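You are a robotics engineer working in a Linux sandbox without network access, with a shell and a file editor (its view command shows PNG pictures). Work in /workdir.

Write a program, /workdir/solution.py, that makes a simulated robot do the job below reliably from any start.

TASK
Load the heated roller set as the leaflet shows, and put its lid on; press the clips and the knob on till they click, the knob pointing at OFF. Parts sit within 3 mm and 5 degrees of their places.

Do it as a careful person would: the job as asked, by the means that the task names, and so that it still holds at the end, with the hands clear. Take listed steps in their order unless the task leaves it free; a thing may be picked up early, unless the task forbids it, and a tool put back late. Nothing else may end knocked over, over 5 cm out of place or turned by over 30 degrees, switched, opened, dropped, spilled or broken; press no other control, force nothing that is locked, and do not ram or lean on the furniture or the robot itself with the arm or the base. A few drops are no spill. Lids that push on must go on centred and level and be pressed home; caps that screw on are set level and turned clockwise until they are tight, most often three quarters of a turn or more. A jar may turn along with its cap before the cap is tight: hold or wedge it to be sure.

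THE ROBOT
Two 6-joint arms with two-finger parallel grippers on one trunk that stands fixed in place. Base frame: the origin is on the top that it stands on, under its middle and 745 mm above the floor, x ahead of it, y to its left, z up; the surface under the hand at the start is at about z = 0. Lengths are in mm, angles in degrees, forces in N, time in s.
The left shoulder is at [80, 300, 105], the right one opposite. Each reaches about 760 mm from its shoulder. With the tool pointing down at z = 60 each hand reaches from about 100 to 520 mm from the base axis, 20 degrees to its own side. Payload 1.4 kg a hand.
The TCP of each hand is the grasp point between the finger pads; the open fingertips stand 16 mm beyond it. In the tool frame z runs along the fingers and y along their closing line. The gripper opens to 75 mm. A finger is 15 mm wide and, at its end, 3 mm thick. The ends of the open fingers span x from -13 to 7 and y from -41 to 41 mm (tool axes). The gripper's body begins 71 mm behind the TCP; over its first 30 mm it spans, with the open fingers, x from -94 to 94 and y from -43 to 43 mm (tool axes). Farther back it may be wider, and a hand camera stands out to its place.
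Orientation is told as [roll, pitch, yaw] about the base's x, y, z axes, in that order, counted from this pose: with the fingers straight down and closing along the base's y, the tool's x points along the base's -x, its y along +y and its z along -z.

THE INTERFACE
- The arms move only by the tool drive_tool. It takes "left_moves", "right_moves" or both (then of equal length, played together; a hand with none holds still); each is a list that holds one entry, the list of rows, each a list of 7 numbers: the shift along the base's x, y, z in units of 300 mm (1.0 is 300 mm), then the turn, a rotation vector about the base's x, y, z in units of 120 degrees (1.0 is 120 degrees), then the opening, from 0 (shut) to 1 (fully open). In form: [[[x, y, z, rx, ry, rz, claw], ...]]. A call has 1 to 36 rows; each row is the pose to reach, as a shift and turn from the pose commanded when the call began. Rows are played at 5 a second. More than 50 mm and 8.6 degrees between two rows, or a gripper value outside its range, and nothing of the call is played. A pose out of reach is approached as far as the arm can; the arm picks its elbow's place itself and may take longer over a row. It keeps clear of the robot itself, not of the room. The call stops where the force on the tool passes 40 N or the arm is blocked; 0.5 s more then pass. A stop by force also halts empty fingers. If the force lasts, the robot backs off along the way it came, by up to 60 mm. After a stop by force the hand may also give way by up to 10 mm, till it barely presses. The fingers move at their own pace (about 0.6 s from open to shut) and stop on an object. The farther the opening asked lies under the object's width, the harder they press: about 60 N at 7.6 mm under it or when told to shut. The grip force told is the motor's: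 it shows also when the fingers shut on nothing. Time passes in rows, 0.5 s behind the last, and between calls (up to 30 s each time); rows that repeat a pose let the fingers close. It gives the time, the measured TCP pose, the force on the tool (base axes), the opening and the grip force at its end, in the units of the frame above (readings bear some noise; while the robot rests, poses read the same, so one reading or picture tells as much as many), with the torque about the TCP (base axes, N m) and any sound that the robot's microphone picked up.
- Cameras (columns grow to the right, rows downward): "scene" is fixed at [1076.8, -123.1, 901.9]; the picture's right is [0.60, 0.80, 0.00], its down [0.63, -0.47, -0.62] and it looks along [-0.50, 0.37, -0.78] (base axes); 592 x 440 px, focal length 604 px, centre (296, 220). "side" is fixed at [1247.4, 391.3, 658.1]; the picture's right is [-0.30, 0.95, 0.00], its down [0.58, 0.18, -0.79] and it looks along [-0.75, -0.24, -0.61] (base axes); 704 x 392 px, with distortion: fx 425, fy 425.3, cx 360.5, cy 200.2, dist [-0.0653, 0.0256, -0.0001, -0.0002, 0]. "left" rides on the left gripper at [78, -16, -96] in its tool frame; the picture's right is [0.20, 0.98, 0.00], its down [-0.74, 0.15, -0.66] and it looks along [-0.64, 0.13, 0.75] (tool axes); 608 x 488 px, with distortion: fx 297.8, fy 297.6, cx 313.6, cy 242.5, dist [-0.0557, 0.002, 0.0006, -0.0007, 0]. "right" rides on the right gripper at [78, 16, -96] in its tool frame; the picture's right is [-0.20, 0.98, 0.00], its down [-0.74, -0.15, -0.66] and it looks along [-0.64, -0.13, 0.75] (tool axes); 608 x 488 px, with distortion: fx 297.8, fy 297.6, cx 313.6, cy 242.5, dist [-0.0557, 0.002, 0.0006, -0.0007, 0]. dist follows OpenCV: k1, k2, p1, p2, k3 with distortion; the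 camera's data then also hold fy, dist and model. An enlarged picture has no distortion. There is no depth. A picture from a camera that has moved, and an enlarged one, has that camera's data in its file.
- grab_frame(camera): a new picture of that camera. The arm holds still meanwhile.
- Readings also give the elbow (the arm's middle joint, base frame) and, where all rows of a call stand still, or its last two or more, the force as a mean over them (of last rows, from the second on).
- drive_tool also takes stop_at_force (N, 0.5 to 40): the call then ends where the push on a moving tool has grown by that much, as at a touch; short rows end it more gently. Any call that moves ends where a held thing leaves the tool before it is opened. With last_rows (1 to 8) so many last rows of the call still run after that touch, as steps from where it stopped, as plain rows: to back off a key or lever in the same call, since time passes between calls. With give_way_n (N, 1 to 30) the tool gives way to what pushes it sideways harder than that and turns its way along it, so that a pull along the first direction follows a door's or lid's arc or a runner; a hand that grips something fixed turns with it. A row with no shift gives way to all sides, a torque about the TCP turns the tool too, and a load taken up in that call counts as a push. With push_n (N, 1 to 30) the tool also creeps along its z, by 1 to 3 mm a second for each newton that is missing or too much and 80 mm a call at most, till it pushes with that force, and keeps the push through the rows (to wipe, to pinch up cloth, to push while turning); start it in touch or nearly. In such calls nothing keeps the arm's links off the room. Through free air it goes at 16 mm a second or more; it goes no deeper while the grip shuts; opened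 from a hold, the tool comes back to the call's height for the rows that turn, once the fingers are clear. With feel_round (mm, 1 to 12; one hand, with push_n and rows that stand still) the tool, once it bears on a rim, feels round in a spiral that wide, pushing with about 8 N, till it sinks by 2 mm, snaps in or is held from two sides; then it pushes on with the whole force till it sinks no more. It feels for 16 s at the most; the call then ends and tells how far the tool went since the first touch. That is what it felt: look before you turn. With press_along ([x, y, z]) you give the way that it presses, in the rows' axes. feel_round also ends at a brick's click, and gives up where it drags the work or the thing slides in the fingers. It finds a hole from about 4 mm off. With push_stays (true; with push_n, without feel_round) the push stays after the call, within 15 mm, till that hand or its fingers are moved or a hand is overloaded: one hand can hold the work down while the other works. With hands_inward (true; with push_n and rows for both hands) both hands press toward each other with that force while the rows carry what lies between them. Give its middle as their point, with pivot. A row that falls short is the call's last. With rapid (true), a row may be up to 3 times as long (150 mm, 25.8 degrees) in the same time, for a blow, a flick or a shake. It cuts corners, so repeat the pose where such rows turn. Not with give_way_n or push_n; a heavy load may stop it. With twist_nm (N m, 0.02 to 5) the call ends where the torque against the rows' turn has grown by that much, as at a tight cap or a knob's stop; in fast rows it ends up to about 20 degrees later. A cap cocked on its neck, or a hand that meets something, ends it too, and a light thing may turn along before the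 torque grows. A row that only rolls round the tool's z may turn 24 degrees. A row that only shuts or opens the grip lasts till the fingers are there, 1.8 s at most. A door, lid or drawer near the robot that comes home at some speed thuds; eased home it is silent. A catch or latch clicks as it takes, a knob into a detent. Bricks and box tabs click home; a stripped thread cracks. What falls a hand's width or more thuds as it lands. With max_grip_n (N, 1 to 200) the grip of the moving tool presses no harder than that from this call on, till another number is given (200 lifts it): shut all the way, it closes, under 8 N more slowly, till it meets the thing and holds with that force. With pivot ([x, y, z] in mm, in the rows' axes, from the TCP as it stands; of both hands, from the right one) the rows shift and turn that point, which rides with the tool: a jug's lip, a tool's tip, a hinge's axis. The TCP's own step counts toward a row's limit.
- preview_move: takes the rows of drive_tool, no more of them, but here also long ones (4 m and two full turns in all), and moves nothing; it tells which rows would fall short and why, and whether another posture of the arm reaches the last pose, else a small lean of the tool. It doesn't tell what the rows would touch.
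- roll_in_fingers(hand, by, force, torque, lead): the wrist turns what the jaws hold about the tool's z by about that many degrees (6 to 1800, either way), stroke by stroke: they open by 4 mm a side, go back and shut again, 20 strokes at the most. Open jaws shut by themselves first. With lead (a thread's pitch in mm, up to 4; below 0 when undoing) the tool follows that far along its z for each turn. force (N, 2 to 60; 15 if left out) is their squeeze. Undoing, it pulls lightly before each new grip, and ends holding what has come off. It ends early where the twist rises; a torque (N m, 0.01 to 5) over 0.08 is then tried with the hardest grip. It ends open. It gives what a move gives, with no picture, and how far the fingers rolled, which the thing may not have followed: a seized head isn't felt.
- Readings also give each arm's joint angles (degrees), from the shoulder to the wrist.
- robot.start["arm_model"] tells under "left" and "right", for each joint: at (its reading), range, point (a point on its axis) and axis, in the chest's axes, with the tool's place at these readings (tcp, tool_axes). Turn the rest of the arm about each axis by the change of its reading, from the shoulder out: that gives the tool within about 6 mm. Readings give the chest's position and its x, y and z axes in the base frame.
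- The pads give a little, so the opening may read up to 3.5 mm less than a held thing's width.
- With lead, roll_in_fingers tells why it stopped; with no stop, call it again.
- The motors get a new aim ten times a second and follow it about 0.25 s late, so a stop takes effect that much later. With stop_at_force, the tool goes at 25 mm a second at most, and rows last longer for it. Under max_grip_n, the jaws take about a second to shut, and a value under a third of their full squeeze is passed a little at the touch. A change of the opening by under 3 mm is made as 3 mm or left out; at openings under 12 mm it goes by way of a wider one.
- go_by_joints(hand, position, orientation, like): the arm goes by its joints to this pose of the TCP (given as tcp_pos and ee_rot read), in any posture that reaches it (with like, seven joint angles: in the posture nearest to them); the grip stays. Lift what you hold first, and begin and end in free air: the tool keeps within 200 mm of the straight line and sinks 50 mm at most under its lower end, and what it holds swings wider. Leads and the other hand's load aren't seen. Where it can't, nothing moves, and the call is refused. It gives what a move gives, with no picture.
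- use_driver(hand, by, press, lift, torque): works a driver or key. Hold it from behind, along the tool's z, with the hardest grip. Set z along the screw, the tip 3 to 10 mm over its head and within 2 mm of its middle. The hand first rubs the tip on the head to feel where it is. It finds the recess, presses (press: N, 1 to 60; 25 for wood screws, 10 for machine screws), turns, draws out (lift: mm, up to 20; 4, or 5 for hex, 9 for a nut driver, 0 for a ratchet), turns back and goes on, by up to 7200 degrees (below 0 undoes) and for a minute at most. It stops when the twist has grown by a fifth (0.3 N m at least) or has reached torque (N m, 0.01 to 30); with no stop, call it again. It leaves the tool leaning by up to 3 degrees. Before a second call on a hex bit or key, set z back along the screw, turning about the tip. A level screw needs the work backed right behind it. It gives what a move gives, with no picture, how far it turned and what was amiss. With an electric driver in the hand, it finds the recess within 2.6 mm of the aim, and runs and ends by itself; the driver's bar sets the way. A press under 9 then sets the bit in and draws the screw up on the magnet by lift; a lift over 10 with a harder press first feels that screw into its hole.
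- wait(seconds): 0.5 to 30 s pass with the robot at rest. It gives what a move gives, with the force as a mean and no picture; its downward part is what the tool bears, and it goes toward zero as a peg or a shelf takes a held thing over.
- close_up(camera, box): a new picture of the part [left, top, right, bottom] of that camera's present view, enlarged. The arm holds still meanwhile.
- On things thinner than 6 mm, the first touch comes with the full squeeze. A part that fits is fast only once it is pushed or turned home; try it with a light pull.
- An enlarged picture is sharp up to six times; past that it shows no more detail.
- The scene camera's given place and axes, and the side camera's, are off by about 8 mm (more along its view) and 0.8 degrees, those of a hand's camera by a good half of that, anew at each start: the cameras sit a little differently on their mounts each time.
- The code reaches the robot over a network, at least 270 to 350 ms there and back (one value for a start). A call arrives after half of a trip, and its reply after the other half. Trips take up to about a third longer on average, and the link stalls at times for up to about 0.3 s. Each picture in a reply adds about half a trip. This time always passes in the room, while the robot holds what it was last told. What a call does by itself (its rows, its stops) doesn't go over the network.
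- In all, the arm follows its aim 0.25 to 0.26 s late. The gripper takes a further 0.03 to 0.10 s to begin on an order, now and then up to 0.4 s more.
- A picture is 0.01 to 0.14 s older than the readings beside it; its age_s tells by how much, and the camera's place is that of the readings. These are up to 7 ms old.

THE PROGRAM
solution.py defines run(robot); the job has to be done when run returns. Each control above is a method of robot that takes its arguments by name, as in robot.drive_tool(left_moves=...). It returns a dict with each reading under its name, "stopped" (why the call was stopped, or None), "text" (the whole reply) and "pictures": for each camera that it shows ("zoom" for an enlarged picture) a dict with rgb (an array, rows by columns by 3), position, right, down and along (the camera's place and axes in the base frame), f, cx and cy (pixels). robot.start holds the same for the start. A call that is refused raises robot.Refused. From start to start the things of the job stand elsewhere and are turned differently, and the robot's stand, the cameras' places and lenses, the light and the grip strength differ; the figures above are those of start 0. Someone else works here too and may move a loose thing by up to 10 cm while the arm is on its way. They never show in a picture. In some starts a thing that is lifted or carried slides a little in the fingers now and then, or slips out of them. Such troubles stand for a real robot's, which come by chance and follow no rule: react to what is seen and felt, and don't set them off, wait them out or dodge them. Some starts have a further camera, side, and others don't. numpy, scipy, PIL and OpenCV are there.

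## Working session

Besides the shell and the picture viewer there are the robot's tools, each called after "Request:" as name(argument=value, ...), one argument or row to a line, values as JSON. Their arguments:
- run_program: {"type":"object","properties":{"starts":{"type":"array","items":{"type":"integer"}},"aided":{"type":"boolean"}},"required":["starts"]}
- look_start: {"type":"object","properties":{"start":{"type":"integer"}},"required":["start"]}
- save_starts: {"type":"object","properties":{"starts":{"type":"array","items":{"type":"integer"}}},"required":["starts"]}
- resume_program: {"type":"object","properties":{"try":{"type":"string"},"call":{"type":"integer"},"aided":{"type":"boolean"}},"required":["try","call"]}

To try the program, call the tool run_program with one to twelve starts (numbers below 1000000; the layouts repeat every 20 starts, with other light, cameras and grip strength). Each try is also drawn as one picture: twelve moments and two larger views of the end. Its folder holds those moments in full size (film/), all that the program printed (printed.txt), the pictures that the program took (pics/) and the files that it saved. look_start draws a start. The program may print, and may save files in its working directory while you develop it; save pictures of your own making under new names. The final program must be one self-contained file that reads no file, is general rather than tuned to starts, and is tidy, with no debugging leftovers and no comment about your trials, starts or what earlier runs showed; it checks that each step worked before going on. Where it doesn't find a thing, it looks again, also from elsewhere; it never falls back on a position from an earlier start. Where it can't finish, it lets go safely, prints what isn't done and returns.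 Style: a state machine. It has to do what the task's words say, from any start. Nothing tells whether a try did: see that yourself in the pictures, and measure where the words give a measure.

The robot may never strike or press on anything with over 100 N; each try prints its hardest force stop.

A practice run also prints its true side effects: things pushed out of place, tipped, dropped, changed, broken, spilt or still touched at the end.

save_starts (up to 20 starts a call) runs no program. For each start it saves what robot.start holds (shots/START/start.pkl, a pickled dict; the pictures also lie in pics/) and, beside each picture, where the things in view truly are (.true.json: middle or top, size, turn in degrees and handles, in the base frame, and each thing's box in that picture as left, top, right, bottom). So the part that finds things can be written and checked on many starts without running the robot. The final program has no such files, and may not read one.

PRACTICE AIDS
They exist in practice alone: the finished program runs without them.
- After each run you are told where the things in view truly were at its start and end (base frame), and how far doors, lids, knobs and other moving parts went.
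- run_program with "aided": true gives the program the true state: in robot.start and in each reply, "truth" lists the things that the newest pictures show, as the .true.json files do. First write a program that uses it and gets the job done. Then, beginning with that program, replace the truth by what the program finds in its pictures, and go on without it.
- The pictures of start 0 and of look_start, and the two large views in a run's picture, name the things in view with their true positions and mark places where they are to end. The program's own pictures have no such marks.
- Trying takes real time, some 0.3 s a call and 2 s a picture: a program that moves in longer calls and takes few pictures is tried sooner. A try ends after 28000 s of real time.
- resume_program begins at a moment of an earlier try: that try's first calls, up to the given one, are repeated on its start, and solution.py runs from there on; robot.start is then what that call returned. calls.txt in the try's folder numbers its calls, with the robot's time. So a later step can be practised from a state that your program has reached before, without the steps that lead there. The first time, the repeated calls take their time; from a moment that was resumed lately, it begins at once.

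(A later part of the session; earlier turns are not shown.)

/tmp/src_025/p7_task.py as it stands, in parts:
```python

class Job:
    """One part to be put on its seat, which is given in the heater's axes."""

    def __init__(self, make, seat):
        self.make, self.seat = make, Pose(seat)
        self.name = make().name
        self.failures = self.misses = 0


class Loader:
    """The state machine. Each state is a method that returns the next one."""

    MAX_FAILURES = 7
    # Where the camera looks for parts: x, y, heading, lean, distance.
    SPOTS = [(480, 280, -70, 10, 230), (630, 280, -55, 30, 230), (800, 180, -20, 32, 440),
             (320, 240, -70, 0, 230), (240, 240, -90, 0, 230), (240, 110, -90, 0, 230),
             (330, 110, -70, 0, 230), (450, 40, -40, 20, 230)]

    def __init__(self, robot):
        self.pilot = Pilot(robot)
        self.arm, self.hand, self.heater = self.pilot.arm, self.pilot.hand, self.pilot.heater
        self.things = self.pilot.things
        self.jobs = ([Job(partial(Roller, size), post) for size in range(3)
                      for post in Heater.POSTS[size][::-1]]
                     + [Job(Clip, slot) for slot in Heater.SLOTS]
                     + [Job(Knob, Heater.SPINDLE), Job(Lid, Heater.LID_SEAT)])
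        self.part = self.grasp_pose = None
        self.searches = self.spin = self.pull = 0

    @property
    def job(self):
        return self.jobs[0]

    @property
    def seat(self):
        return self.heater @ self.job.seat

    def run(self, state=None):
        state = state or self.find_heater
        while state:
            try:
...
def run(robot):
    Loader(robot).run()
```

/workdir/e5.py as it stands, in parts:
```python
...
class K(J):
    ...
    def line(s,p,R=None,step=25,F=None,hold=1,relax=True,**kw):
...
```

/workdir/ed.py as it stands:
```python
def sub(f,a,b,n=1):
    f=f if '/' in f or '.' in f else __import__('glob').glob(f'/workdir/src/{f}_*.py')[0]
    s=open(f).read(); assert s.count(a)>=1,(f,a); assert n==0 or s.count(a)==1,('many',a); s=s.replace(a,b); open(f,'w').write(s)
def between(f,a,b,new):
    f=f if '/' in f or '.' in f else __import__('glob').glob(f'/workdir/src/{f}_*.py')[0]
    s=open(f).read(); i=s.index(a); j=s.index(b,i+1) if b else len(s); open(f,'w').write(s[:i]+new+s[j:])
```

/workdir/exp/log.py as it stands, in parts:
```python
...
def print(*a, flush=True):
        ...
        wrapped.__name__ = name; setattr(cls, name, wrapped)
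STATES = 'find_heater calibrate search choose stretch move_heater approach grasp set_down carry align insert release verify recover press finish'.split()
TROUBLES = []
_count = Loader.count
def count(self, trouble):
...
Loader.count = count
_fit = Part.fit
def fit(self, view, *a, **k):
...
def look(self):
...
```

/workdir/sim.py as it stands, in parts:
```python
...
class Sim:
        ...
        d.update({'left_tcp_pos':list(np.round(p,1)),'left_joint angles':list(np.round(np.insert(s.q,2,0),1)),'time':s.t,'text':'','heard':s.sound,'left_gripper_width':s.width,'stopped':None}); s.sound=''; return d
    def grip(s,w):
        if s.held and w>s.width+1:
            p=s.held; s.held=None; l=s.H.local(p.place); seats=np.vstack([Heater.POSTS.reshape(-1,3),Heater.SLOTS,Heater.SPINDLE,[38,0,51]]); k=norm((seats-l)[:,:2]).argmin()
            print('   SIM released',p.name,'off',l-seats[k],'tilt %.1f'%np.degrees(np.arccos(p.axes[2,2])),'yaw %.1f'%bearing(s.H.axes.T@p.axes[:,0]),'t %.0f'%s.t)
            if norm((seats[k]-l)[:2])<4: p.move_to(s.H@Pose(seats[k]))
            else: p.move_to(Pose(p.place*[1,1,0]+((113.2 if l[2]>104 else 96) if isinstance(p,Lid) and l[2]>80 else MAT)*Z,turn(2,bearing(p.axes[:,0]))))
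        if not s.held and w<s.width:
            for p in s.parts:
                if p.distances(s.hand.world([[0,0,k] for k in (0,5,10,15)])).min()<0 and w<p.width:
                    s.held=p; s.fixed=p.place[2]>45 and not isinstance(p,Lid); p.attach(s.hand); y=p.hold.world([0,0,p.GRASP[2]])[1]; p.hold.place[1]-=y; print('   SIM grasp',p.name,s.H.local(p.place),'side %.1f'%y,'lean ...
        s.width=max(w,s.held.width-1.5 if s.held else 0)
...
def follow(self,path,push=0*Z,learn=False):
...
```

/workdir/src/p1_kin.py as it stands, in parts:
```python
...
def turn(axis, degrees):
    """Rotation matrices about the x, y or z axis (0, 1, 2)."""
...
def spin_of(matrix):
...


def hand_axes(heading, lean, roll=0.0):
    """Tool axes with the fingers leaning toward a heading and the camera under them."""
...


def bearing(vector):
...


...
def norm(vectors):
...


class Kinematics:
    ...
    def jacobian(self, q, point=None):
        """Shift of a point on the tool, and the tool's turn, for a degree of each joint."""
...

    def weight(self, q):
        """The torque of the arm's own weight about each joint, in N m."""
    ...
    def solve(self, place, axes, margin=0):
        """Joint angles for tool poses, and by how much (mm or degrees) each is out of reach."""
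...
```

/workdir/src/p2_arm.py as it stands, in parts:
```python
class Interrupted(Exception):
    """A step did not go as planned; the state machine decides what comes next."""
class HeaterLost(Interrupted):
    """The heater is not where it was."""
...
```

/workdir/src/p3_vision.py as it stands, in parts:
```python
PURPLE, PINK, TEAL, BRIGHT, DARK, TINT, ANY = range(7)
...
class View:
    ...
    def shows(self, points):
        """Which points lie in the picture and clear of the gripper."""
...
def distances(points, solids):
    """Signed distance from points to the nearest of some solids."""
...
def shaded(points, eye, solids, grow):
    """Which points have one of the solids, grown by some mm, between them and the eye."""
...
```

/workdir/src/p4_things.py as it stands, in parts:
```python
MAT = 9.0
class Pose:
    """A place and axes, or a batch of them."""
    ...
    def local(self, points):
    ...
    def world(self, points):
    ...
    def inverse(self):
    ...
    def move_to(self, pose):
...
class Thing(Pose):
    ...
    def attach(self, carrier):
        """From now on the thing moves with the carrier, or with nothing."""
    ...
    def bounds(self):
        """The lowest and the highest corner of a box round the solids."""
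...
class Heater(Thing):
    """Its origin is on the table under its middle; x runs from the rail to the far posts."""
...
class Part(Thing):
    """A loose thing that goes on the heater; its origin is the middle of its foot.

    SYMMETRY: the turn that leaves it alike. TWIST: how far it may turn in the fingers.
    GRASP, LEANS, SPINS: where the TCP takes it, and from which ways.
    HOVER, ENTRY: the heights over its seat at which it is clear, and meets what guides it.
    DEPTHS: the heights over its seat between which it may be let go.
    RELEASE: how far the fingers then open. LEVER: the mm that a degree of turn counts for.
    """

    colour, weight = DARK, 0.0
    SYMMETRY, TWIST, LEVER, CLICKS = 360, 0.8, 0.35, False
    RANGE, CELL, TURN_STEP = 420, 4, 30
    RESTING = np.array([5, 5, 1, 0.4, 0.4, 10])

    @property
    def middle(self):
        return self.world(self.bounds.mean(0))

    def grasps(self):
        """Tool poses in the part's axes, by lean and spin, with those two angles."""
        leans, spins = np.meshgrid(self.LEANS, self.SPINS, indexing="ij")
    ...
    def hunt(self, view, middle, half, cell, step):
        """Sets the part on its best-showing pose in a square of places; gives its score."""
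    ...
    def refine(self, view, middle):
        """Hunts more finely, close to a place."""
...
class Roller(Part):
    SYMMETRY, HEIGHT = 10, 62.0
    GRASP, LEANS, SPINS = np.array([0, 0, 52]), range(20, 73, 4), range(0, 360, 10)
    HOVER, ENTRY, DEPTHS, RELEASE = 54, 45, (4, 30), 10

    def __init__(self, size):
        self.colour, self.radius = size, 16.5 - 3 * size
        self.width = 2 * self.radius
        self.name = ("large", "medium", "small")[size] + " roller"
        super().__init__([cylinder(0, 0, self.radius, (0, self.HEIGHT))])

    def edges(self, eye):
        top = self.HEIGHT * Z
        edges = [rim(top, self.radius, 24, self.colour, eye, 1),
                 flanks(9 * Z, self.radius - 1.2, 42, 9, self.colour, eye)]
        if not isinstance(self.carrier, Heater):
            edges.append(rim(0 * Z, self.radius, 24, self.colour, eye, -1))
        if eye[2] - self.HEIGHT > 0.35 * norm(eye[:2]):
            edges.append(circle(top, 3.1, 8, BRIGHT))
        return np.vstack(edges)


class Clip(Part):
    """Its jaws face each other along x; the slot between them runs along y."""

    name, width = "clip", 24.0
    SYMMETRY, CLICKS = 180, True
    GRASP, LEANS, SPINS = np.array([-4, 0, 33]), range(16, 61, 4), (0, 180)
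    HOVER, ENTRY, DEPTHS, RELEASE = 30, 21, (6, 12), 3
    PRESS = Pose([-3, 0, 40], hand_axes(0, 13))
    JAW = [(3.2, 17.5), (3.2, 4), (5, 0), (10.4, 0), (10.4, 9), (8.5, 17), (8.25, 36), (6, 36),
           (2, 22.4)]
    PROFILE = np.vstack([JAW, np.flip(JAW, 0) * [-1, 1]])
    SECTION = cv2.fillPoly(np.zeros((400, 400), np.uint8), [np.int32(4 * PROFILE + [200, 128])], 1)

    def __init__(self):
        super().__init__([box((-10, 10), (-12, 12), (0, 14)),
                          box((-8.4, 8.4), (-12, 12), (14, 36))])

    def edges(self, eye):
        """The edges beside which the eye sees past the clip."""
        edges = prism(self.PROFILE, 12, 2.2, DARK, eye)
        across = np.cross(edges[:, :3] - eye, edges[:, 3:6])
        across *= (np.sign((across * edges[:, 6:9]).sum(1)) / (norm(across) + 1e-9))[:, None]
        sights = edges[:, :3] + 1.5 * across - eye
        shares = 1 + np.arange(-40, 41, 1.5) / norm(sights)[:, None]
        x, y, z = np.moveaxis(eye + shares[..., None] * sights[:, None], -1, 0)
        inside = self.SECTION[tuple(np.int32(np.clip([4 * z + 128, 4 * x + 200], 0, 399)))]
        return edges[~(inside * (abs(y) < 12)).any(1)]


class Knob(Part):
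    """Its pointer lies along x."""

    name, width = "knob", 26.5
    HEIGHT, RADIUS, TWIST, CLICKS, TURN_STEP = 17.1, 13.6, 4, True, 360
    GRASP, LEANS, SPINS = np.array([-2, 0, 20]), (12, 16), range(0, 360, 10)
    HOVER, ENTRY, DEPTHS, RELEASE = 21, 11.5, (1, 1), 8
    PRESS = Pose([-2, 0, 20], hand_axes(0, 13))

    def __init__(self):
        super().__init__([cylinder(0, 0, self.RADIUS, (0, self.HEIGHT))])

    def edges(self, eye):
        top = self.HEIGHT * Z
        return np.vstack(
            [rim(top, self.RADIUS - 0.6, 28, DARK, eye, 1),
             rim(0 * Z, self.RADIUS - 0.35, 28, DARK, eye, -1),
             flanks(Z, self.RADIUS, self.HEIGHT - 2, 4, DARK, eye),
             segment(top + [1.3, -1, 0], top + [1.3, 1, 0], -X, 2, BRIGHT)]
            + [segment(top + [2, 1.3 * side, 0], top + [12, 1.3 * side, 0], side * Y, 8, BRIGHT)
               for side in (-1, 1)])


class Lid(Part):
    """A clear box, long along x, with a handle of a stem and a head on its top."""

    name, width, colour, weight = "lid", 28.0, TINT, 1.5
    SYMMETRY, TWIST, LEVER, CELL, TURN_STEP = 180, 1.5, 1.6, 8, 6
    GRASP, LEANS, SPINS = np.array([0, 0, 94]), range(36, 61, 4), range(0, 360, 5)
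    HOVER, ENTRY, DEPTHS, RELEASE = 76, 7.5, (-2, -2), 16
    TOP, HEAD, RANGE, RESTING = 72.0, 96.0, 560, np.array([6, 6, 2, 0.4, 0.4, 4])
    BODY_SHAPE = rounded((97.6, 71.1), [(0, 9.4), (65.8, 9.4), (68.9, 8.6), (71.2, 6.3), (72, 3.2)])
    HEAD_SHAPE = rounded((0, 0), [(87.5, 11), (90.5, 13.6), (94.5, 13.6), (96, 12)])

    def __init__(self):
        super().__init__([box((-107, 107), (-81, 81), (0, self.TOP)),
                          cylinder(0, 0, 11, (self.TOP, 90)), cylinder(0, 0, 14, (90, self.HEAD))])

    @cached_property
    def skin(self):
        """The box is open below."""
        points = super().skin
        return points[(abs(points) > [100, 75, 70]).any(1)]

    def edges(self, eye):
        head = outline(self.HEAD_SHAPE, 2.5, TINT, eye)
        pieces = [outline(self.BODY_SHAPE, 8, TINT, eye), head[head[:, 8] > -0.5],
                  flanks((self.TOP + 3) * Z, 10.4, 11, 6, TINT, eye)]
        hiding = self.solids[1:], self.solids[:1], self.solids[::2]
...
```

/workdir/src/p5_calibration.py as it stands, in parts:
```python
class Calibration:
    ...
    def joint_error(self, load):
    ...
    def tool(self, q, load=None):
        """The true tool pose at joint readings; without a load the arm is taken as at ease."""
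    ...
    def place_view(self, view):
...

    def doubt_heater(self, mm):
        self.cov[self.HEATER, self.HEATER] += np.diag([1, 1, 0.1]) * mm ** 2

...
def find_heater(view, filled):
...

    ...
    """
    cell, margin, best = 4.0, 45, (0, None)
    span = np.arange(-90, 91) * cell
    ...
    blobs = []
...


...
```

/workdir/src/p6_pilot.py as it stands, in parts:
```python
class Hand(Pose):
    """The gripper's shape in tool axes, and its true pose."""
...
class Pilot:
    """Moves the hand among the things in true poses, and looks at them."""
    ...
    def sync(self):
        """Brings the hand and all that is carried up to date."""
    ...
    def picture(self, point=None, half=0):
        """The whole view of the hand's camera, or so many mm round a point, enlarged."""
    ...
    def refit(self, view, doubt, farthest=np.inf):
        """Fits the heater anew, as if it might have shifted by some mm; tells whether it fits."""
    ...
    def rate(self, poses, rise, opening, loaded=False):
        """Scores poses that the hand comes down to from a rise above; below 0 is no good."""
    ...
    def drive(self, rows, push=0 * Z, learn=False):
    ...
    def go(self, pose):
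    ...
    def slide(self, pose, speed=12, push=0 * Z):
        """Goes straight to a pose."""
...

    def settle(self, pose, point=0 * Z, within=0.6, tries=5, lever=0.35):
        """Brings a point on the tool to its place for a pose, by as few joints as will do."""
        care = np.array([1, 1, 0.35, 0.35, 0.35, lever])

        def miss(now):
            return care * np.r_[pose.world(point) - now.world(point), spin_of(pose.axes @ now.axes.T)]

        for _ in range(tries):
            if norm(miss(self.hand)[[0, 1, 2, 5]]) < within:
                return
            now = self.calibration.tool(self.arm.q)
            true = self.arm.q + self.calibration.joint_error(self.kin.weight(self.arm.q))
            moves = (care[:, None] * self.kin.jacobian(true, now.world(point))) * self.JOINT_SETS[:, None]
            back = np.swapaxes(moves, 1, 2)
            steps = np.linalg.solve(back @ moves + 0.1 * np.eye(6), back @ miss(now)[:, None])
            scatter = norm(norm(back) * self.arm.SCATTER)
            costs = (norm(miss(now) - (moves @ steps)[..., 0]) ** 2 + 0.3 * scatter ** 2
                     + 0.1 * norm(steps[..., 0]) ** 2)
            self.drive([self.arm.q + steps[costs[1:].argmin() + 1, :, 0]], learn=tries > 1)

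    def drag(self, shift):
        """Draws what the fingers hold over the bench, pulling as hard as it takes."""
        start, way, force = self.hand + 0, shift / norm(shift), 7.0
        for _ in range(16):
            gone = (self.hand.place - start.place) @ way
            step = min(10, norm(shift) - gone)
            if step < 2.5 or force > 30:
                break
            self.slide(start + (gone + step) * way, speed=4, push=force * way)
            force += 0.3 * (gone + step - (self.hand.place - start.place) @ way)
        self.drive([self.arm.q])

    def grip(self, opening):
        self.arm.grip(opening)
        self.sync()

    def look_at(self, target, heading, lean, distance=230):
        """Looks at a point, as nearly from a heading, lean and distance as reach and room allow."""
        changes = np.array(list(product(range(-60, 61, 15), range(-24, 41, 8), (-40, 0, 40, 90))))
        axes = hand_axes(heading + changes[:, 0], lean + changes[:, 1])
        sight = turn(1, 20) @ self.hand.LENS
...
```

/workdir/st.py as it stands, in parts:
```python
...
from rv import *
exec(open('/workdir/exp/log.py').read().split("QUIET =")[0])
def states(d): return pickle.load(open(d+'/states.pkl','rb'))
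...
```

```bash
cd /workdir && python3 - <<'E'
from ed import *
sub('p4','''    DEPTHS: the heights over its seat between which it may be let go.
''','''    STOPS: the heights between those two at which the way down is checked.
    DEPTHS: the heights over its seat between which it is taken down to be let go.
    ENGAGED: the height under which its seat keeps it upright.
''')
sub('p4','''    RANGE, CELL, TURN_STEP = 420, 4, 30
''','''    RANGE, CELL, TURN_STEP, STOPS = 420, 4, 30, ()
''')
sub('p4','HOVER, ENTRY, DEPTHS, RELEASE = 54, 45, (4, 30), 10','HOVER, ENTRY, ENGAGED, DEPTHS, RELEASE = 54, 45, 39, (16, 30), 10')
sub('p4','HOVER, ENTRY, DEPTHS, RELEASE = 30, 21, (6, 12), 3','HOVER, ENTRY, ENGAGED, DEPTHS, RELEASE = 30, 21, 14.3, (6, 12), 3')
sub('p4','HOVER, ENTRY, DEPTHS, RELEASE = 21, 11.5, (1, 1), 8','HOVER, ENTRY, ENGAGED, DEPTHS, RELEASE = 21, 11.5, 8.5, (1, 1), 8')
sub('p4','''    HOVER, ENTRY, DEPTHS, RELEASE = 76, 7.5, (-2, -2), 16
    TOP, HEAD, RANGE, RESTING = 72.0, 96.0, 560, np.array([6, 6, 2, 0.4, 0.4, 4])
''','''    HOVER, STOPS, ENTRY, DEPTHS, RELEASE = 76, (48, 17), 7.5, (-2, -2), 16
    TOP, HEAD, RANGE, RESTING = 72.0, 96.0, 560, np.array([6, 6, 2, 0.7, 0.7, 4])
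''')
sub('p4','"lid", 28.0, TINT','"lid", 26.5, TINT')
sub('p4','range(36, 61, 4), range(0, 360, 5)','range(36, 49, 4), range(0, 360, 5)')
between('p6','    def settle(','    def grip(','''    def settle(self, pose, point=0 * Z, within=0.6, tries=5, lever=0.35):
        """Brings a point on the tool to its place for a pose, by as few joints as will do.

        Gives by how much it is still off.
        """
        care = np.array([1, 1, 0.35, 0.35, 0.35, lever])

        def miss(now):
            return care * np.r_[pose.world(point) - now.world(point),
                                spin_of(pose.axes @ now.axes.T)]

        for left in range(tries, -1, -1):
            off = norm(miss(self.hand)[[0, 1, 2, 5]])
            if off < within or not left:
                return off
            now = self.calibration.tool(self.arm.q)
            true = self.arm.q + self.calibration.joint_error(self.kin.weight(self.arm.q))
            moves = care[:, None] * self.kin.jacobian(true, now.world(point))
            moves = moves * self.JOINT_SETS[:, None]
            back = np.swapaxes(moves, 1, 2)
            steps = np.linalg.solve(back @ moves + 0.1 * np.eye(6), back @ miss(now)[:, None])
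            scatter = norm(norm(back) * self.arm.SCATTER)
            costs = (norm(miss(now) - (moves @ steps)[..., 0]) ** 2 + 0.3 * scatter ** 2
                     + 0.1 * norm(steps[..., 0]) ** 2)
            self.drive([self.arm.q + steps[costs[1:].argmin() + 1, :, 0]], learn=tries > 1)

    def drag(self, shift):
        """Draws what the fingers hold over the bench, pulling as hard as it takes."""
        start, way, force = self.hand + 0, shift / norm(shift), 9.0
        for _ in range(16):
            gone = (self.hand.place - start.place) @ way
            step = min(10, norm(shift) - gone)
            if step < 2.5 or force > 26:
                break
            self.slide(start + (gone + step) * way, speed=4, push=force * way)
            force += 0.3 * (gone + step - (self.hand.place - start.place) @ way)
        self.drive([self.arm.q])

    def sink(self):
        """Goes down till what is held rests on something."""
        start = self.hand + 0
        for depth in range(10, int(start.place[2]), 10):
            self.slide(start + -depth * Z, speed=6)
            if self.hand.place[2] > start.place[2] - depth + 7:
                break

''')
open('/workdir/src/p7_task.py','w').write('''

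class Job:
    """One part to be put on its seat, which is given in the heater's axes."""

    def __init__(self, make, seat):
        self.make, self.seat = make, Pose(seat)
        self.name = make().name
        self.effort = self.misses = 0


class Loader:
    """The state machine. Each state is a method that returns the next one.

    find_heater -> calibrate -> search, and then for each part:
    choose -> approach -> grasp -> carry -> align -> insert -> release -> (press ->) verify.
    A part that cannot go on as it is held goes from carry to set_down and back to choose.
    A far lid goes from choose by stretch and move_heater to grasp, and ends in check_lid.
    A state that is interrupted is followed by recover.
    """

    MAX_EFFORT, TROUBLE_EFFORT = 160, 10
    # Where the camera looks for parts: x, y, heading, lean, distance.
    SPOTS = [(480, 280, -70, 10, 230), (630, 280, -55, 30, 230), (800, 180, -20, 32, 440),
             (320, 240, -70, 0, 230), (240, 240, -90, 0, 230), (240, 110, -90, 0, 230),
             (330, 110, -70, 0, 230), (450, 40, -40, 20, 230)]

    def __init__(self, robot):
        self.pilot = Pilot(robot)
        self.arm, self.hand, self.heater = self.pilot.arm, self.pilot.hand, self.pilot.heater
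        self.things = self.pilot.things
        self.jobs = ([Job(partial(Roller, size), post) for size in range(3)
                      for post in Heater.POSTS[size][::-1]]
                     + [Job(Clip, slot) for slot in Heater.SLOTS]
                     + [Job(Knob, Heater.SPINDLE), Job(Lid, Heater.LID_SEAT)])
        self.part = self.grasp_pose = None
        self.calibrated = False
        self.searches = self.spin = self.gap = self.pull = self.pulled = 0

    @property
    def job(self):
        return self.jobs[0]

    @property
    def seat(self):
        return self.heater @ self.job.seat

    @property
    def offset(self):
        """Where the part is, from its seat."""
        return self.seat.local(self.part.place)

    def loose(self, name=None):
        return [thing for thing in self.things if isinstance(thing, Part) and not thing.carrier
                and name in (None, thing.name)]

    def run(self, state):
        while self.jobs and self.job.effort < self.MAX_EFFORT:
            self.job.effort += 1
            state = self.attempt(state)
        if self.pilot.held:
            self.attempt(self.set_down)
        if self.pilot.held:
            self.attempt(self.put_down)
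        self.attempt(self.withdraw)
        if self.jobs:
            print("Not done:", ", ".join(job.name for job in self.jobs))

    def attempt(self, state):
        try:
            return state()
        except (Interrupted, self.pilot.robot.Refused, ValueError, cv2.error) as trouble:
            print(f"{state.__name__}: {trouble}")
            for job in self.jobs[:1]:
                job.effort += self.TROUBLE_EFFORT
            lost = isinstance(trouble, HeaterLost) or not self.calibrated
            return self.find_heater if lost else self.recover

    # Finding things

    def find_heater(self):
        pilot, calibration = self.pilot, self.pilot.calibration
        seated = [thing.hold.place for thing in self.things if thing.carrier is self.heater]
        filled = [[int(any(norm(post - place) < 1 for place in seated)) for post in row]
                  for row in Heater.POSTS]
        for heading, reach in ((-20, 400), (-20, 340), (5, 400), (-45, 400), (-20, 460)):
            place = pilot.kin.base + turn(2, heading) @ [reach, 0, 240 if seated else 190]
            pilot.go(Pose(place, hand_axes(heading, 22)))
            view, before = pilot.picture(), calibration.x.copy()
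            score, calibration.x[calibration.HEATER] = find_heater(view, filled)
            pilot.place_view(view)
            if score > 0.15 and pilot.refit(view, 30):
                if self.heater not in self.things:
                    self.things.append(self.heater)
                return self.recover if self.calibrated else self.calibrate
            calibration.x = before
            pilot.place_view(view)
        raise HeaterLost("the heater is not to be seen")

    def calibrate(self):
        """Looks at the posts from all sides, which shows how hand and camera truly lie."""
        for x, heading, lean, distance in (
                (20, -40, 20, 260), (0, -85, 15, 240), (60, -30, 45, 280), (90, -10, 55, 230),
                (0, 10, 25, 250), (-30, 40, 15, 230), (-70, -10, 5, 230)):
            view = self.pilot.look_at(self.heater.world([x, 0, 50]), heading, lean, distance)
            self.mind_heater(view)
        self.calibrated = True
        return self.search

    def mind_heater(self, view):
        """Looks at the heater from above if a view should have shown it and did not."""
        if view.heater_due and not view.heater_seen:
            self.check_heater()

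    def check_heater(self):
        if not self.pilot.look_at(self.heater.world([10, 0, 50]), -22, 18, 260).heater_seen:
            raise HeaterLost("the heater is not where it was")

    def search(self):
        """Looks over the bench till it has seen all the parts that are still to go on."""
        spots = self.SPOTS
        if self.part:
            spots = sorted(spots, key=lambda spot: norm(self.part.place[:2] - spot[:2]))
        swing = (0, 35, -30)[self.searches % 3]
        self.searches += 1
        for x, y, heading, lean, distance in spots:
            view = self.pilot.look_at(np.array([x, y, 30]), heading + swing, lean + abs(swing) / 3,
                                      distance)
            self.review(view)
            for job in {job.name: job for job in self.missing()}.values():
                self.discover(view, job.make, range(120, 921, 40), range(-40, 381, 40), [MAT])
            self.mind_heater(view)
            if not self.missing():
                break
        if self.job.make is Lid and self.missing():
            x, y, z = self.seat.place
            view = self.pilot.look_at(self.seat.place + 60 * Z, swing - 20, 20, 330)
            self.discover(view, Lid, [x], [y], [z, z + Roller.HEIGHT])
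        if not self.loose(self.job.name):
            raise Interrupted(f"no {self.job.name} was found")
        return self.choose

    def missing(self):
        return [job for job in self.jobs
                if len(self.loose(job.name)) < sum(other.name == job.name for other in self.jobs)]

    def discover(self, view, make, *grid):
        """Adds the parts of one kind that a view shows standing near the places of a grid."""
        probe, found, tiles = make(), [], np.array(list(product(*grid)))
        reach = np.minimum(probe.RANGE, 4 * (view.place[2] - tiles[:, 2] - probe.bounds[1, 2]))
        near = norm(tiles - view.place) < reach
        for tile in tiles[near & view.shows(tiles + probe.bounds.mean(0))]:
            if probe.hunt(view, tile, 20, probe.CELL, probe.TURN_STEP) > 0.2:
                found.append((probe.refine(view, probe.place), probe + 0))
        for _, pose in sorted(found, key=lambda item: -item[0]):
            part = make()
            part.move_to(pose)
            if all(thing.distances(part.world(part.skin)).min() > -3 for thing in self.things):
                fitting, in_sight = part.fit([view], self.things, reach=0.75 * part.CELL)
                if fitting > 0.7 and in_sight > 0.6:
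                    self.things.append(part)

    def locate(self, view, part):
        """Fits a loose part; tells whether it is there, or None if it is hidden."""
        before, standing = part + 0, part.axes[2, 2] > 0.99
        if standing:
            height = MAT if part.place[2] < MAT + 6 else part.place[2]
            part.move_to(Pose([*part.place[:2], height], turn(2, bearing(part.axes[:, 0]))))
        foot = part.place
        fitting, in_sight = part.fit([view], self.things)
        if standing and fitting < 0.85 and in_sight > 0.6:
            first = part + 0
            part.refine(view, foot)
            rival = part.fit([view], self.things)
            if rival[0] > max(fitting + 0.1, 0.68) and rival[1] > 0.6:
                return True
            part.move_to(first)
        if fitting > 0.55 and in_sight > 0.35:
            return True
        part.move_to(before)
        return False if in_sight > 0.7 and fitting < 0.35 else None

    def review(self, view):
        """Forgets the loose parts that are no longer where they were; tells whether all are."""
        gone = [part for part in self.loose() if norm(part.place - view.place) < part.RANGE - 90
                and self.locate(view, part) is False]
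        for part in gone:
            self.things.remove(part)
        return not gone

    def forget(self, why):
        """Drops the part from what is known, so that it is searched for."""
        if self.part in self.things:
            self.things.remove(self.part)
        raise Interrupted(f"the {self.part.name} {why}")

    def confirm(self, view):
        """Makes sure that a view shows the part and its neighbours where they were."""
        if not self.review(view):
            raise Interrupted("things are not where they were")
        if not self.locate(view, self.part):
            self.forget("is not where it was")

    # Fetching a part

    def putting_scores(self, part):
        """How well each of a part's grasps does at the seat, in the best of its like turns."""
        grasps, _, spins = part.grasps()
        before = part + 0
        part.move_to(self.seat + -200 * Z)
        scores = self.pilot.rate((self.seat + part.DEPTHS[1] * Z) @ grasps,
                                 part.HOVER + 5 - part.DEPTHS[1], part.width + part.RELEASE)
        part.move_to(before)
        alike = (spins[0][:, None] - spins[0]) % part.SYMMETRY == 0
        return np.where(alike, scores[:, None], -100).max(-1)

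    def best_grasp(self, part, putting, gap=16):
        """The score and pose of the best grasp among those with a putting score."""
        grasps, leans, _ = part.grasps()
        usable = putting > 0
        grasps = grasps[usable]
        taking = self.pilot.rate(part @ grasps, 38, part.width + gap)
        if not (taking > 0).any():
            return 0, None
        eyes = (part @ grasps + 15 * Z).world(self.pilot.calibration.mount_place)
        hidden = np.any([shaded(other.local(eyes * 0 + part.middle), other.local(eyes),
                                other.solids, 6) for other in self.things if other is not part], 0)
        scores = (taking > 0) * (60 + taking + putting[usable] - 0.35 * leans[usable] - 10 * hidden)
        return scores.max(), grasps[scores.argmax()]

    def choose(self):
        """Picks the part and the grasp that leave most room where it lies and where it goes.

        A part that sits badly on the heater comes first.
        """
        parts = self.loose(self.job.name)
        if not parts:
            return self.search
        parts = [part for part in parts if part.place[2] > Heater.DECK - 10] or parts
        direct = self.putting_scores(parts[0])
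        for self.gap, putting in product((16, 8), (direct, np.ones_like(direct))):
            choices = [(*self.best_grasp(part, putting, self.gap), part) for part in parts]
            score, self.grasp_pose, self.part = max(choices, key=lambda choice: choice[0])
            if score:
                return self.approach
        if isinstance(self.part, Lid):
            return self.stretch
        self.forget("is out of reach")

    def approach(self):
        pilot, part, planned = self.pilot, self.part, self.part + 0
        self.arm.opening = part.width + self.gap
        pilot.go(part @ self.grasp_pose + 38 * Z)
        self.confirm(pilot.look())
        change = planned.inverse() @ part
        if norm(change.place) > 6 or norm(spin_of(change.axes)) > 8:
            return self.choose
        if self.gap < 16:
            pilot.settle(part @ self.grasp_pose + 28 * Z, within=1, tries=3)
        pilot.slide(part @ self.grasp_pose)
        if not self.review(pilot.look()):
            raise Interrupted("things are not where they were")
        return self.grasp

    def plan_pinch(self, pull_cost):
        """How far to pull the heater out of the camera's way, and how to pinch the far lid."""
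        pilot, lid = self.pilot, self.part
        lean, roll, depth, drop = np.array(list(product(
            range(56, 89, 2), (0, -8, -16, -24), np.arange(7, -11, -1.5), (2.5, 4.5)))).T
        axes = hand_axes(bearing(lid.place - pilot.kin.base), lean, roll)
        poses = Pose(lid.world((lid.HEAD - drop[:, None]) * Z)
                     + (depth[:, None] - Hand.TIP) * axes[..., 2], axes)
        q, short = pilot.calibration.solve(poses)
        merit = (np.interp(depth, (-10, -4, 0, 4, 7), (-36, -14, -5, -0.5, 0)) + drop
                 + 0.25 * roll - 0.1 * lean + 0.2 * np.minimum(q[:, 2], 36))
        fine = np.flatnonzero(short < 0.1)
        fine = fine[np.argsort(-merit[fine])[:250]]
        home, plans = self.heater + 0, []
        for pull in (0, 10, 20, 28, 34, 40, 46, 54, 66, 80) if len(fine) else ():
            self.heater.move_to(home @ Pose(-pull * X))
            pilot.sync()
            room = pilot.room(q[fine], lid.width + 16)
            scores = (merit[fine] + np.interp(room, (-20, 0, 3, 8), (-100, -8, -2, 0))
                      - 0.06 * pull - pull_cost * (pull > 0) - 5 * (self.pulled + pull > 46))
            if room[scores.argmax()] > -3:
                pick = fine[scores.argmax()]
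                plans.append((scores.max(), pull, poses[pick], (lean[pick], roll[pick], depth[pick], drop[pick], room[scores.argmax()])))
        self.heater.move_to(home)
        pilot.sync()
        if not plans:
            self.forget("is out of reach")
        print("stretch", norm((lid.place - pilot.kin.base)[:2]), *max(plans, key=lambda plan: plan[0])[1::2])
        return max(plans, key=lambda plan: plan[0])[1:3]

    def stretch(self):
        """Reaches for a far lid with the fingertips; the camera then hangs before its side."""
        pilot, lid = self.pilot, self.part
        self.confirm(pilot.look_at(lid.middle, -20, 40, 340))
        self.pull, pose = self.plan_pinch(6 if self.pulled else 1)
        if self.pull:
            self.pull = min(self.pull + 4, max(self.pull, 44 - self.pulled))
            return self.move_heater
        self.arm.opening = lid.width + 16
        pilot.go(pose @ Pose([0, 0, -12], turn(1, 6)) + 58 * Z)
        self.confirm(pilot.look())
        self.pull, pose = self.plan_pinch(6)
        if self.pull:
            return self.move_heater
        pilot.slide(pose + 30 * Z)
        pilot.settle(pose + 20 * Z, within=2, tries=2)
        pilot.slide(pose, speed=8)
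        self.grasp_pose = lid.inverse() @ pose
        return self.grasp

    def move_heater(self):
        """Draws the heater toward the robot by the nearest roller on its middle line."""
        pilot, handle = self.pilot, Roller(PINK)
        leans = np.arange(40, 69, 4)
        handle.move_to(self.heater @ Pose(Heater.POSTS[PINK, 0]))
        poses = handle @ Pose(np.tile(handle.GRASP - 3 * Z, (len(leans), 1)), hand_axes(0, leans))
        self.arm.opening = handle.width + 14
        scores = pilot.rate(poses, 36, self.arm.opening)
        grip = handle.inverse() @ poses[(scores + 0.5 * leans).argmax()]
        pilot.go(handle @ grip + 36 * Z)
        self.mind_heater(pilot.look())
        pose = self.heater @ Pose(Heater.POSTS[PINK, 0]) @ grip
        pilot.go(pose)
        pilot.settle(pose, within=1.2, tries=2)
        pilot.grip(0)
        start, before = self.hand.place, self.heater.place
        try:
            pilot.drag(-self.pull * self.heater.axes[:, 0])
        finally:
            pilot.calibration.shift_heater(self.hand.place - start)
            pilot.sync()
            pilot.grip(handle.width + 14)
        pilot.rise(135)
        self.check_heater()
        self.pulled += norm(self.heater.place - before)
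        return self.choose

    def grasp(self):
        pilot, part = self.pilot, self.part
        pilot.settle(part @ self.grasp_pose, within=1.3, tries=3)
        pilot.grip(0)
        if not part.width - 9 < self.arm.width < part.width + 4:
            raise Interrupted(f"the fingers did not close on the {part.name}")
        part.attach(self.hand)
        part.hold.place[1] -= part.hold.world(part.GRASP[2] * Z)[1]
        self.arm.payload = part.weight
        pilot.slide(self.hand + 25 * Z)
        return self.carry

    def check_hold(self, view):
        """Measures how the part lies between the fingers, taking it as unmoved if that fits."""
        part, best = self.part, 0.4
        if self.arm.width < part.width - 9:
            raise Interrupted(f"the {part.name} slipped out")
        if part.bounds[1, 2] < 40:
            view = self.pilot.picture(part.middle, 28)
        before, found = part + 0, None
        for spread, reach in (([1.5, 0.7, 1.5, 0.6, 1.2, part.TWIST], 3),
                              ([6, 1.5, 6, 1, 10, 3 * part.TWIST], 10)):
            fitting, _ = part.fit([view], self.things, np.array(spread), self.hand.axes, reach)
            if fitting > best + 0.15:
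                best, found = fitting, part + 0
            part.move_to(before)
        if found:
            part.move_to(found)
            part.attach(self.hand)
        elif not isinstance(part, Lid):
            raise Interrupted(f"the {part.name} is not between the fingers as it should be")

    def rests(self):
        """Where the part may be set down: the lid across the rollers, all else on the bench."""
        if isinstance(self.part, Lid):
            place = Heater.LID_SEAT + [0, -6, Roller.HEIGHT]
            return self.heater @ Pose([place, place], turn(2, [90, -90]))
        spots = np.array(list(product(range(215, 381, 33), range(50, 300, 33), range(0, 360, 20))))
        return Pose(spots * [1, 1, 0] + MAT * Z, turn(2, spots[:, 2]))

    def set_down(self):
        """Puts the part down near the robot, to take it anew from there."""
        pilot, part, rests = self.pilot, self.part, self.rests()
        scores = pilot.rate(rests @ part.hold.inverse() + 14 * Z, 30, part.width + 16, loaded=True)
        putting, held = self.putting_scores(part), part + 0
        for i in np.argsort(-scores)[:(scores > 0).sum()]:
            part.move_to(rests[i])
            score = self.best_grasp(part, putting)[0]
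            part.move_to(held)
            if score:
                return self.lower(rests[i])
        raise Interrupted(f"there is no room to set the {part.name} down")

    def lower(self, rest):
        pilot, part = self.pilot, self.part
        pose = rest @ part.hold.inverse()
        pilot.go(pose + 20 * Z)
        pilot.settle(pose + 10 * Z, part.hold.place, 2, 2, part.LEVER)
        pilot.slide(pose + -1 * Z, speed=6)
        self.let_go(16)
        part.move_to(Pose([*part.place[:2], rest.place[2]], turn(2, bearing(part.axes[:, 0]))))
        self.back_off()
        self.review(pilot.look_at(part.middle, bearing(part.place - pilot.kin.base), 0, 280))
        return self.choose

    def let_go(self, gap):
        if self.arm.payload:
            self.arm.payload = 0.0
            self.pilot.drive([self.arm.q])
        self.part.attach(None)
        self.pilot.grip(self.arm.width + gap + 1.5)

    def back_off(self):
        self.pilot.rise(self.part.place[2] + self.part.bounds[1, 2] + 15)

    # Putting it on

    def tool_for(self, height, spin_by=None):
        """The tool pose that holds the part upright at a height over its seat.

        After each miss it lies a little farther aside, on a spiral.
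        """
        axes = turn(2, self.spin if spin_by is None else spin_by)
        aside = 1.1 * np.sqrt(self.job.misses % 9) * turn(2, 137.5 * self.job.misses) @ X
        return self.seat @ Pose(aside + height * Z, axes) @ self.part.hold.inverse()

    def settle_at(self, height, within, tries):
        part = self.part
        return self.pilot.settle(self.tool_for(height), part.hold.place, within, tries, part.LEVER)

    def carry(self):
        pilot, part = self.pilot, self.part
        spins = np.arange(0, 360, part.SYMMETRY)
        scores = pilot.rate(self.tool_for(part.DEPTHS[1], spins), part.HOVER - part.DEPTHS[1],
                            part.width + part.RELEASE)
        if scores.max() < 0:
            return self.set_down
        self.spin = spins[scores.argmax()]
        if not isinstance(part, Lid):
            over = self.tool_for(part.HOVER + 16)
            back = over.axes[:, 2] * [1, 1, 0]
            pilot.go(over + -100 * back * norm(back))
            view = pilot.look()
            self.check_hold(view)
            self.mind_heater(view)
        return self.align

    def align(self):
        pilot, part = self.pilot, self.part
        pilot.go(self.tool_for(part.HOVER))
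        self.check_hold(pilot.look())
        for height in part.STOPS:
            self.settle_at(self.offset[2] - 4, 2, 2)
            pilot.slide(self.tool_for(height))
            if self.offset[2] > height + 9:
                return self.release
            self.check_hold(pilot.look())
        if self.settle_at(part.ENTRY + 3.5, 0.45 + 0.45 * part.LEVER, 5) > 2 + 2 * part.LEVER:
            raise Interrupted("the hand does not come to its place")
        return self.insert

    def insert(self):
        pilot, part = self.pilot, self.part
        self.arm.clicked = False
        heights = np.arange(part.DEPTHS[0], part.DEPTHS[1] + 1, 2.0)
        roomy = pilot.rate(self.tool_for(0) + heights[:, None] * Z, 0, part.width + part.RELEASE)
        self.settle_at(part.ENTRY - 5, 0, 1)
        pilot.slide(self.tool_for(min(heights[roomy > 0], default=heights[-1])), speed=8)
        pilot.calibration.doubt_heater(0.3)
        print("inserted", self.offset, min(heights[roomy > 0], default=heights[-1]))
        if isinstance(part, Lid):
            return self.release
        if self.offset[2] > part.ENGAGED or norm(self.offset[:2]) > 9:
            self.job.misses += 1
            pilot.slide(self.hand + (part.HOVER - self.offset[2]) * Z)
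            if self.job.misses % 3 == 0:
                self.check_heater()
                return self.carry
            return self.align
        if isinstance(part, Knob):
            self.push_home(self.hand + (1 - self.offset[2]) * Z)
        return self.release

    def push_home(self, pose):
        """Presses toward a pose, harder and harder and rocking at last, till it clicks."""
        for force, rock in ((12, 0), (22, 0), (31, 0), (38, 0), (38, 2), (38, -2), (43, 0)):
            q = self.pilot.calibration.solve(pose @ Pose(axes=turn(1, rock)))[0]
            if self.arm.clicked or self.arm.follow([q], -force * Z):
                break
            self.pilot.sync(); print('pushed', force, self.arm.force, self.hand.place - pose.place, self.arm.clicked)
        self.pilot.drive([self.arm.q])

    def release(self):
        part = self.part
        self.let_go(part.RELEASE)
        if isinstance(part, Lid):
            self.back_off()
            return self.check_lid
        part.move_to(self.seat)
        part.attach(self.heater)
        self.back_off()
        return self.press if part.CLICKS and not self.arm.clicked else self.verify

    def press(self):
        """Takes the part anew, with the hand nearly upright, and presses it home."""
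        pilot, part = self.pilot, self.part
        self.arm.opening = part.width + 6
        pilot.go(self.seat @ part.PRESS + 22 * Z)
        pilot.look()
        if not self.is_seated(pilot.picture(part.middle, 35), 6):
            return self.verify
        pose = self.seat @ part.PRESS
        pilot.settle(pose + 15 * Z, within=0.9, tries=3)
        pilot.slide(pose, speed=6)
        if self.hand.place[2] > pose.place[2] + 7:
            raise Interrupted(f"a finger landed on the {part.name}")
        pilot.grip(0)
        if abs(self.arm.width - part.width) > 5:
            raise Interrupted(f"the fingers did not close on the {part.name}")
        self.push_home(pose)
        if not self.arm.clicked:
            raise Interrupted(f"the {part.name} did not click")
        return self.release

    def is_seated(self, view, within=4):
        """Whether a view shows the part on its seat, give or take some mm."""
        part = self.part
        part.move_to(self.seat)
        fitting, in_sight = part.fit([view], self.things, np.array([1.5, 1.5, 4, 1.5, 1.5, 3]))
        swing = norm(spin_of(self.seat.axes.T @ part.axes))
        print("seated", part.name, round(fitting, 2), round(in_sight, 2), self.offset, spin_of(self.seat.axes.T @ part.axes))
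        return fitting > 0.55 and in_sight > 0.3 and abs(self.offset).max() < within and swing < 8

    def verify(self):
        """Looks whether the part sits on its seat; one that sits askew is taken anew."""
        pilot, part, views = self.pilot, self.part, []
        for heading in (None, -50, 10, -20):
            pilot.sync()
            view = pilot.look() if heading is None else pilot.look_at(part.middle, heading, 20, 180)
            views.append(pilot.picture(part.middle, 28) if isinstance(part, Knob) else view)
            if self.is_seated(views[-1], 4 if self.arm.clicked or not part.CLICKS else 6):
                return self.press if part.CLICKS and not self.arm.clicked else self.next_job
        part.attach(None)
        for rise in (0, 10, 20):
            part.move_to(self.seat + rise * Z)
            fitting, in_sight = part.fit(views[1:], self.things, np.array([5, 5, 6, 10, 10, 10]),
                                         reach=10)
            if fitting > 0.7 and in_sight > 0.8:
                return self.choose
        self.forget("is not on its seat")

    def check_lid(self):
        """Measures from two sides how the lid sits; unless it sits well it is taken anew."""
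        pilot, lid = self.pilot, self.part
        views = [pilot.look_at(self.seat.place + 50 * Z, heading, 15, 300) for heading in (-70, 20)]
        for view in views:
            self.locate(view, lid)
        fitting, _ = lid.fit(views, self.things, np.array([4, 4, 4, 2, 2, 3]))
        print("lid", fitting, self.offset, spin_of(self.seat.axes.T @ lid.axes))
        if fitting < 0.55:
            self.forget("is not where it was let go")
        if self.offset[2] > 2.2 or lid.axes[2, 2] < np.cos(np.radians(1.5)):
            return self.choose
        lid.move_to(Pose([*lid.place[:2], Heater.DECK], turn(2, bearing(lid.axes[:, 0]))))
        lid.fit(views, self.things, np.array([3, 3, 0.5, 0.15, 0.15, 2]))
        print("lid level", self.offset, spin_of(self.seat.axes.T @ lid.axes))
        if norm(self.offset[:2]) > (2 if self.job.effort < self.MAX_EFFORT / 2 else 2.8):
            return self.choose
        return self.next_job

    def next_job(self):
        self.jobs.pop(0)
        self.part = None
        return self.choose

    # Troubles and the end

    def recover(self):
        pilot, part = self.pilot, self.part
        if pilot.held and self.arm.width > part.width - 9:
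            pilot.rise(130)
            return self.carry
        if pilot.held:
            self.things.remove(part)
        self.arm.payload = 0.0
        pilot.grip(max(self.arm.opening, self.arm.width + 6))
        pilot.rise(135)
        return self.verify if part in self.things and part.carrier else self.search

    def put_down(self):
        self.pilot.sink()
        self.let_go(16)

    def withdraw(self):
        self.pilot.grip(max(self.arm.opening, self.arm.width + 6))
        self.pilot.rise(170)
        self.pilot.go(Pose(self.pilot.kin.base + [300, 0, 220], hand_axes(-10, 15)))


def run(robot):
    loader = Loader(robot)
    loader.run(loader.find_heater)
''')
sub('p5','''    def doubt_heater(self, mm):''','''    def shift_heater(self, shift):
        self.x[self.HEATER][:2] += shift[:2]
        self.heater.place = self.heater.place + shift * [1, 1, 0]
        self.doubt_heater(4)

    def doubt_heater(self, mm):''')
sub('p5','cell, margin, best = 4.0, 45, (0, None)','cell, margin, best = 4.0, 45, (-np.inf, None)')
# logging wrapper
sub('exp/log.py',"STATES = 'find_heater calibrate search choose stretch move_heater approach grasp set_down carry align insert release verify recover press finish'.split()","STATES = 'find_heater calibrate search choose stretch move_heater approach grasp set_down carry align insert release verify recover press check_lid withdraw put_down'.split()")
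between('exp/log.py','_count = Loader.count','_fit = Part.fit','''_int = Interrupted.__init__
def init_(self, why): TROUBLES.append(why[:44]); _int(self, why)
Interrupted.__init__ = init_
_attempt = Loader.attempt
def attempt(self, state):
    def inner():
        try: return state()
        except Interrupted: raise
        except Exception as e: TROUBLES.append('EXC ' + repr(e)[:60]); print(traceback.format_exc()); raise
    inner.__name__ = state.__name__
    return _attempt(self, inner)
Loader.attempt = attempt
''')
sub('exp/log.py','Loader(robot).run()',"loader = Loader(robot); loader.run(loader.find_heater); TROUBLES.append('left %d' % len(loader.jobs))")
E
./mk.sh exp/log.py; (timeout 500 python3 sim.py 15 exp/log.py > /tmp/o.txt 2>&1; grep -v -E "look #|fit " /tmp/o.txt | cut -c1-150 | (head -30; echo ...; tail -70))
```

```text
[0 0s] find_heater
[4 7s] calibrate
[18 32s] search
[30 56s] choose
[30 56s] approach
[34 64s] grasp
   SIM grasp large roller [-205.  140.    9.] side 0.5 lean 56 heading -83
[36 68s] carry
[38 74s] align
[41 79s] insert
inserted [-1.5  1.  13.8] 16.0
[43 84s] release
   SIM released large roller off [-1.1  1.1 13.9] tilt 0.7 yaw 63.5 t 84
[45 87s] verify
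seated large roller 1.0 0.9 [-0.6  0.2  0.2] [ 0.  -0.2 -0. ]
[46 87s] choose
[46 87s] approach
[50 96s] grasp
   SIM grasp large roller [-271.   74.    9.] side 0.8 lean 48 heading 12
[52 100s] carry
[54 104s] align
[57 109s] insert
inserted [ 0.4  0.  16.5] 16.0
[59 114s] release
   SIM released large roller off [ 0.9 -0.  16.3] tilt 0.1 yaw -32.3 t 114
[61 117s] verify
seated large roller 1.0 0.48 [-0.7  0.2  0.2] [-0.   0.1 -0. ]
[62 117s] choose
[62 117s] approach
[66 125s] grasp
...
set_down: there is no room to set the lid down
[421 765s] recover
[422 766s] carry
[422 766s] set_down
set_down: there is no room to set the lid down
[422 766s] recover
[423 768s] carry
[423 768s] set_down
set_down: there is no room to set the lid down
[423 768s] set_down
set_down: there is no room to set the lid down
[423 768s] put_down
   SIM touch heater [504.7 141.8   0. ] -1.0 call 430
   SIM touch heater [504.7 141.8   0. ] -2.9 call 430
   SIM touch heater [504.7 141.8   0. ] -3.0 call 431
   SIM touch heater [504.7 141.8   0. ] -5.6 call 431
   SIM touch heater [504.7 141.8   0. ] -3.9 call 432
   SIM touch heater [504.7 141.8   0. ] -8.3 call 432
   SIM touch heater [504.7 141.8   0. ] -7.3 call 433
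   SIM touch heater [504.7 141.8   0. ] -9.5 call 433
   SIM touch heater [504.7 141.8   0. ] -10.8 call 433
   SIM touch heater [504.7 141.8   0. ] -12.6 call 433
   SIM touch heater [504.7 141.8   0. ] -12.9 call 434
   SIM touch heater [504.7 141.8   0. ] -15.5 call 434
   SIM touch heater [504.7 141.8   0. ] -17.0 call 434
   SIM touch heater [504.7 141.8   0. ] -18.7 call 434
   SIM touch heater [504.7 141.8   0. ] -16.9 call 435
   SIM touch heater [504.7 141.8   0. ] -18.7 call 435
   SIM touch heater [504.7 141.8   0. ] -19.0 call 436
   SIM touch heater [504.7 141.8   0. ] -14.9 call 437
   SIM touch heater [504.7 141.8   0. ] -9.4 call 438
   SIM touch small roller [620.7 193.8  51.2] -10.5 call 438
   SIM touch small roller [620.7 193.8  51.2] -14.3 call 438
   SIM touch small roller [620.7 193.8  51.2] -16.4 call 438
   SIM touch heater [504.7 141.8   0. ] -8.0 call 439
   SIM touch small roller [620.7 193.8  51.2] -15.0 call 439
   SIM touch small roller [620.7 193.8  51.2] -18.2 call 439
   SIM touch small roller [620.7 193.8  51.2] -20.8 call 439
   SIM touch small roller [620.7 193.8  51.2] -22.5 call 439
   SIM touch small roller [620.7 193.8  51.2] -23.6 call 439
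   SIM touch small roller [620.7 193.8  51.2] -24.7 call 439
   SIM touch heater [504.7 141.8   0. ] -8.8 call 440
   SIM touch small roller [620.7 193.8  51.2] -23.7 call 440
   SIM touch small roller [620.7 193.8  51.2] -25.3 call 440
   SIM touch small roller [620.7 193.8  51.2] -27.1 call 440
   SIM touch heater [504.7 141.8   0. ] -14.3 call 441
   SIM touch small roller [620.7 193.8  51.2] -27.5 call 441
   SIM touch heater [504.7 141.8   0. ] -20.7 call 442
   SIM touch small roller [620.7 193.8  51.2] -27.5 call 442
   SIM touch heater [504.7 141.8   0. ] -22.0 call 443
   SIM touch small roller [620.7 193.8  51.2] -27.5 call 443
   SIM touch heater [504.7 141.8   0. ] -22.1 call 444
   SIM touch small roller [620.7 193.8  51.2] -27.6 call 444
   SIM touch heater [504.7 141.8   0. ] -22.0 call 445
   SIM touch small roller [620.7 193.8  51.2] -27.5 call 445
   SIM released lid off [ 183.    -9.7 -136.4] tilt 1.0 yaw 90.0 t 820
   SIM touch heater [504.7 141.8   0. ] -22.0 call 446
   SIM touch small roller [620.7 193.8  51.2] -27.5 call 446
   SIM touch lid [803.7 184.    9. ] -30.5 call 446
[447 821s] withdraw
   SIM touch heater [504.7 141.8   0. ] -22.0 call 447
   SIM touch small roller [620.7 193.8  51.2] -27.5 call 447
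   SIM touch lid [803.7 184.    9. ] -30.5 call 447
   SIM touch heater [504.7 141.8   0. ] -22.7 call 448
   SIM touch small roller [620.7 193.8  51.2] -27.5 call 448
   SIM touch lid [803.7 184.    9. ] -32.2 call 448
   SIM touch lid [803.7 184.    9. ] -35.9 call 448
Not done: lid
t 831.6500000000007 troubles ['there is no room to set the lid down', 'there is no room to set the lid down', 'there is no room to set the lid down', 
sim time 832 pics 126 calls 450 cpu 40
```

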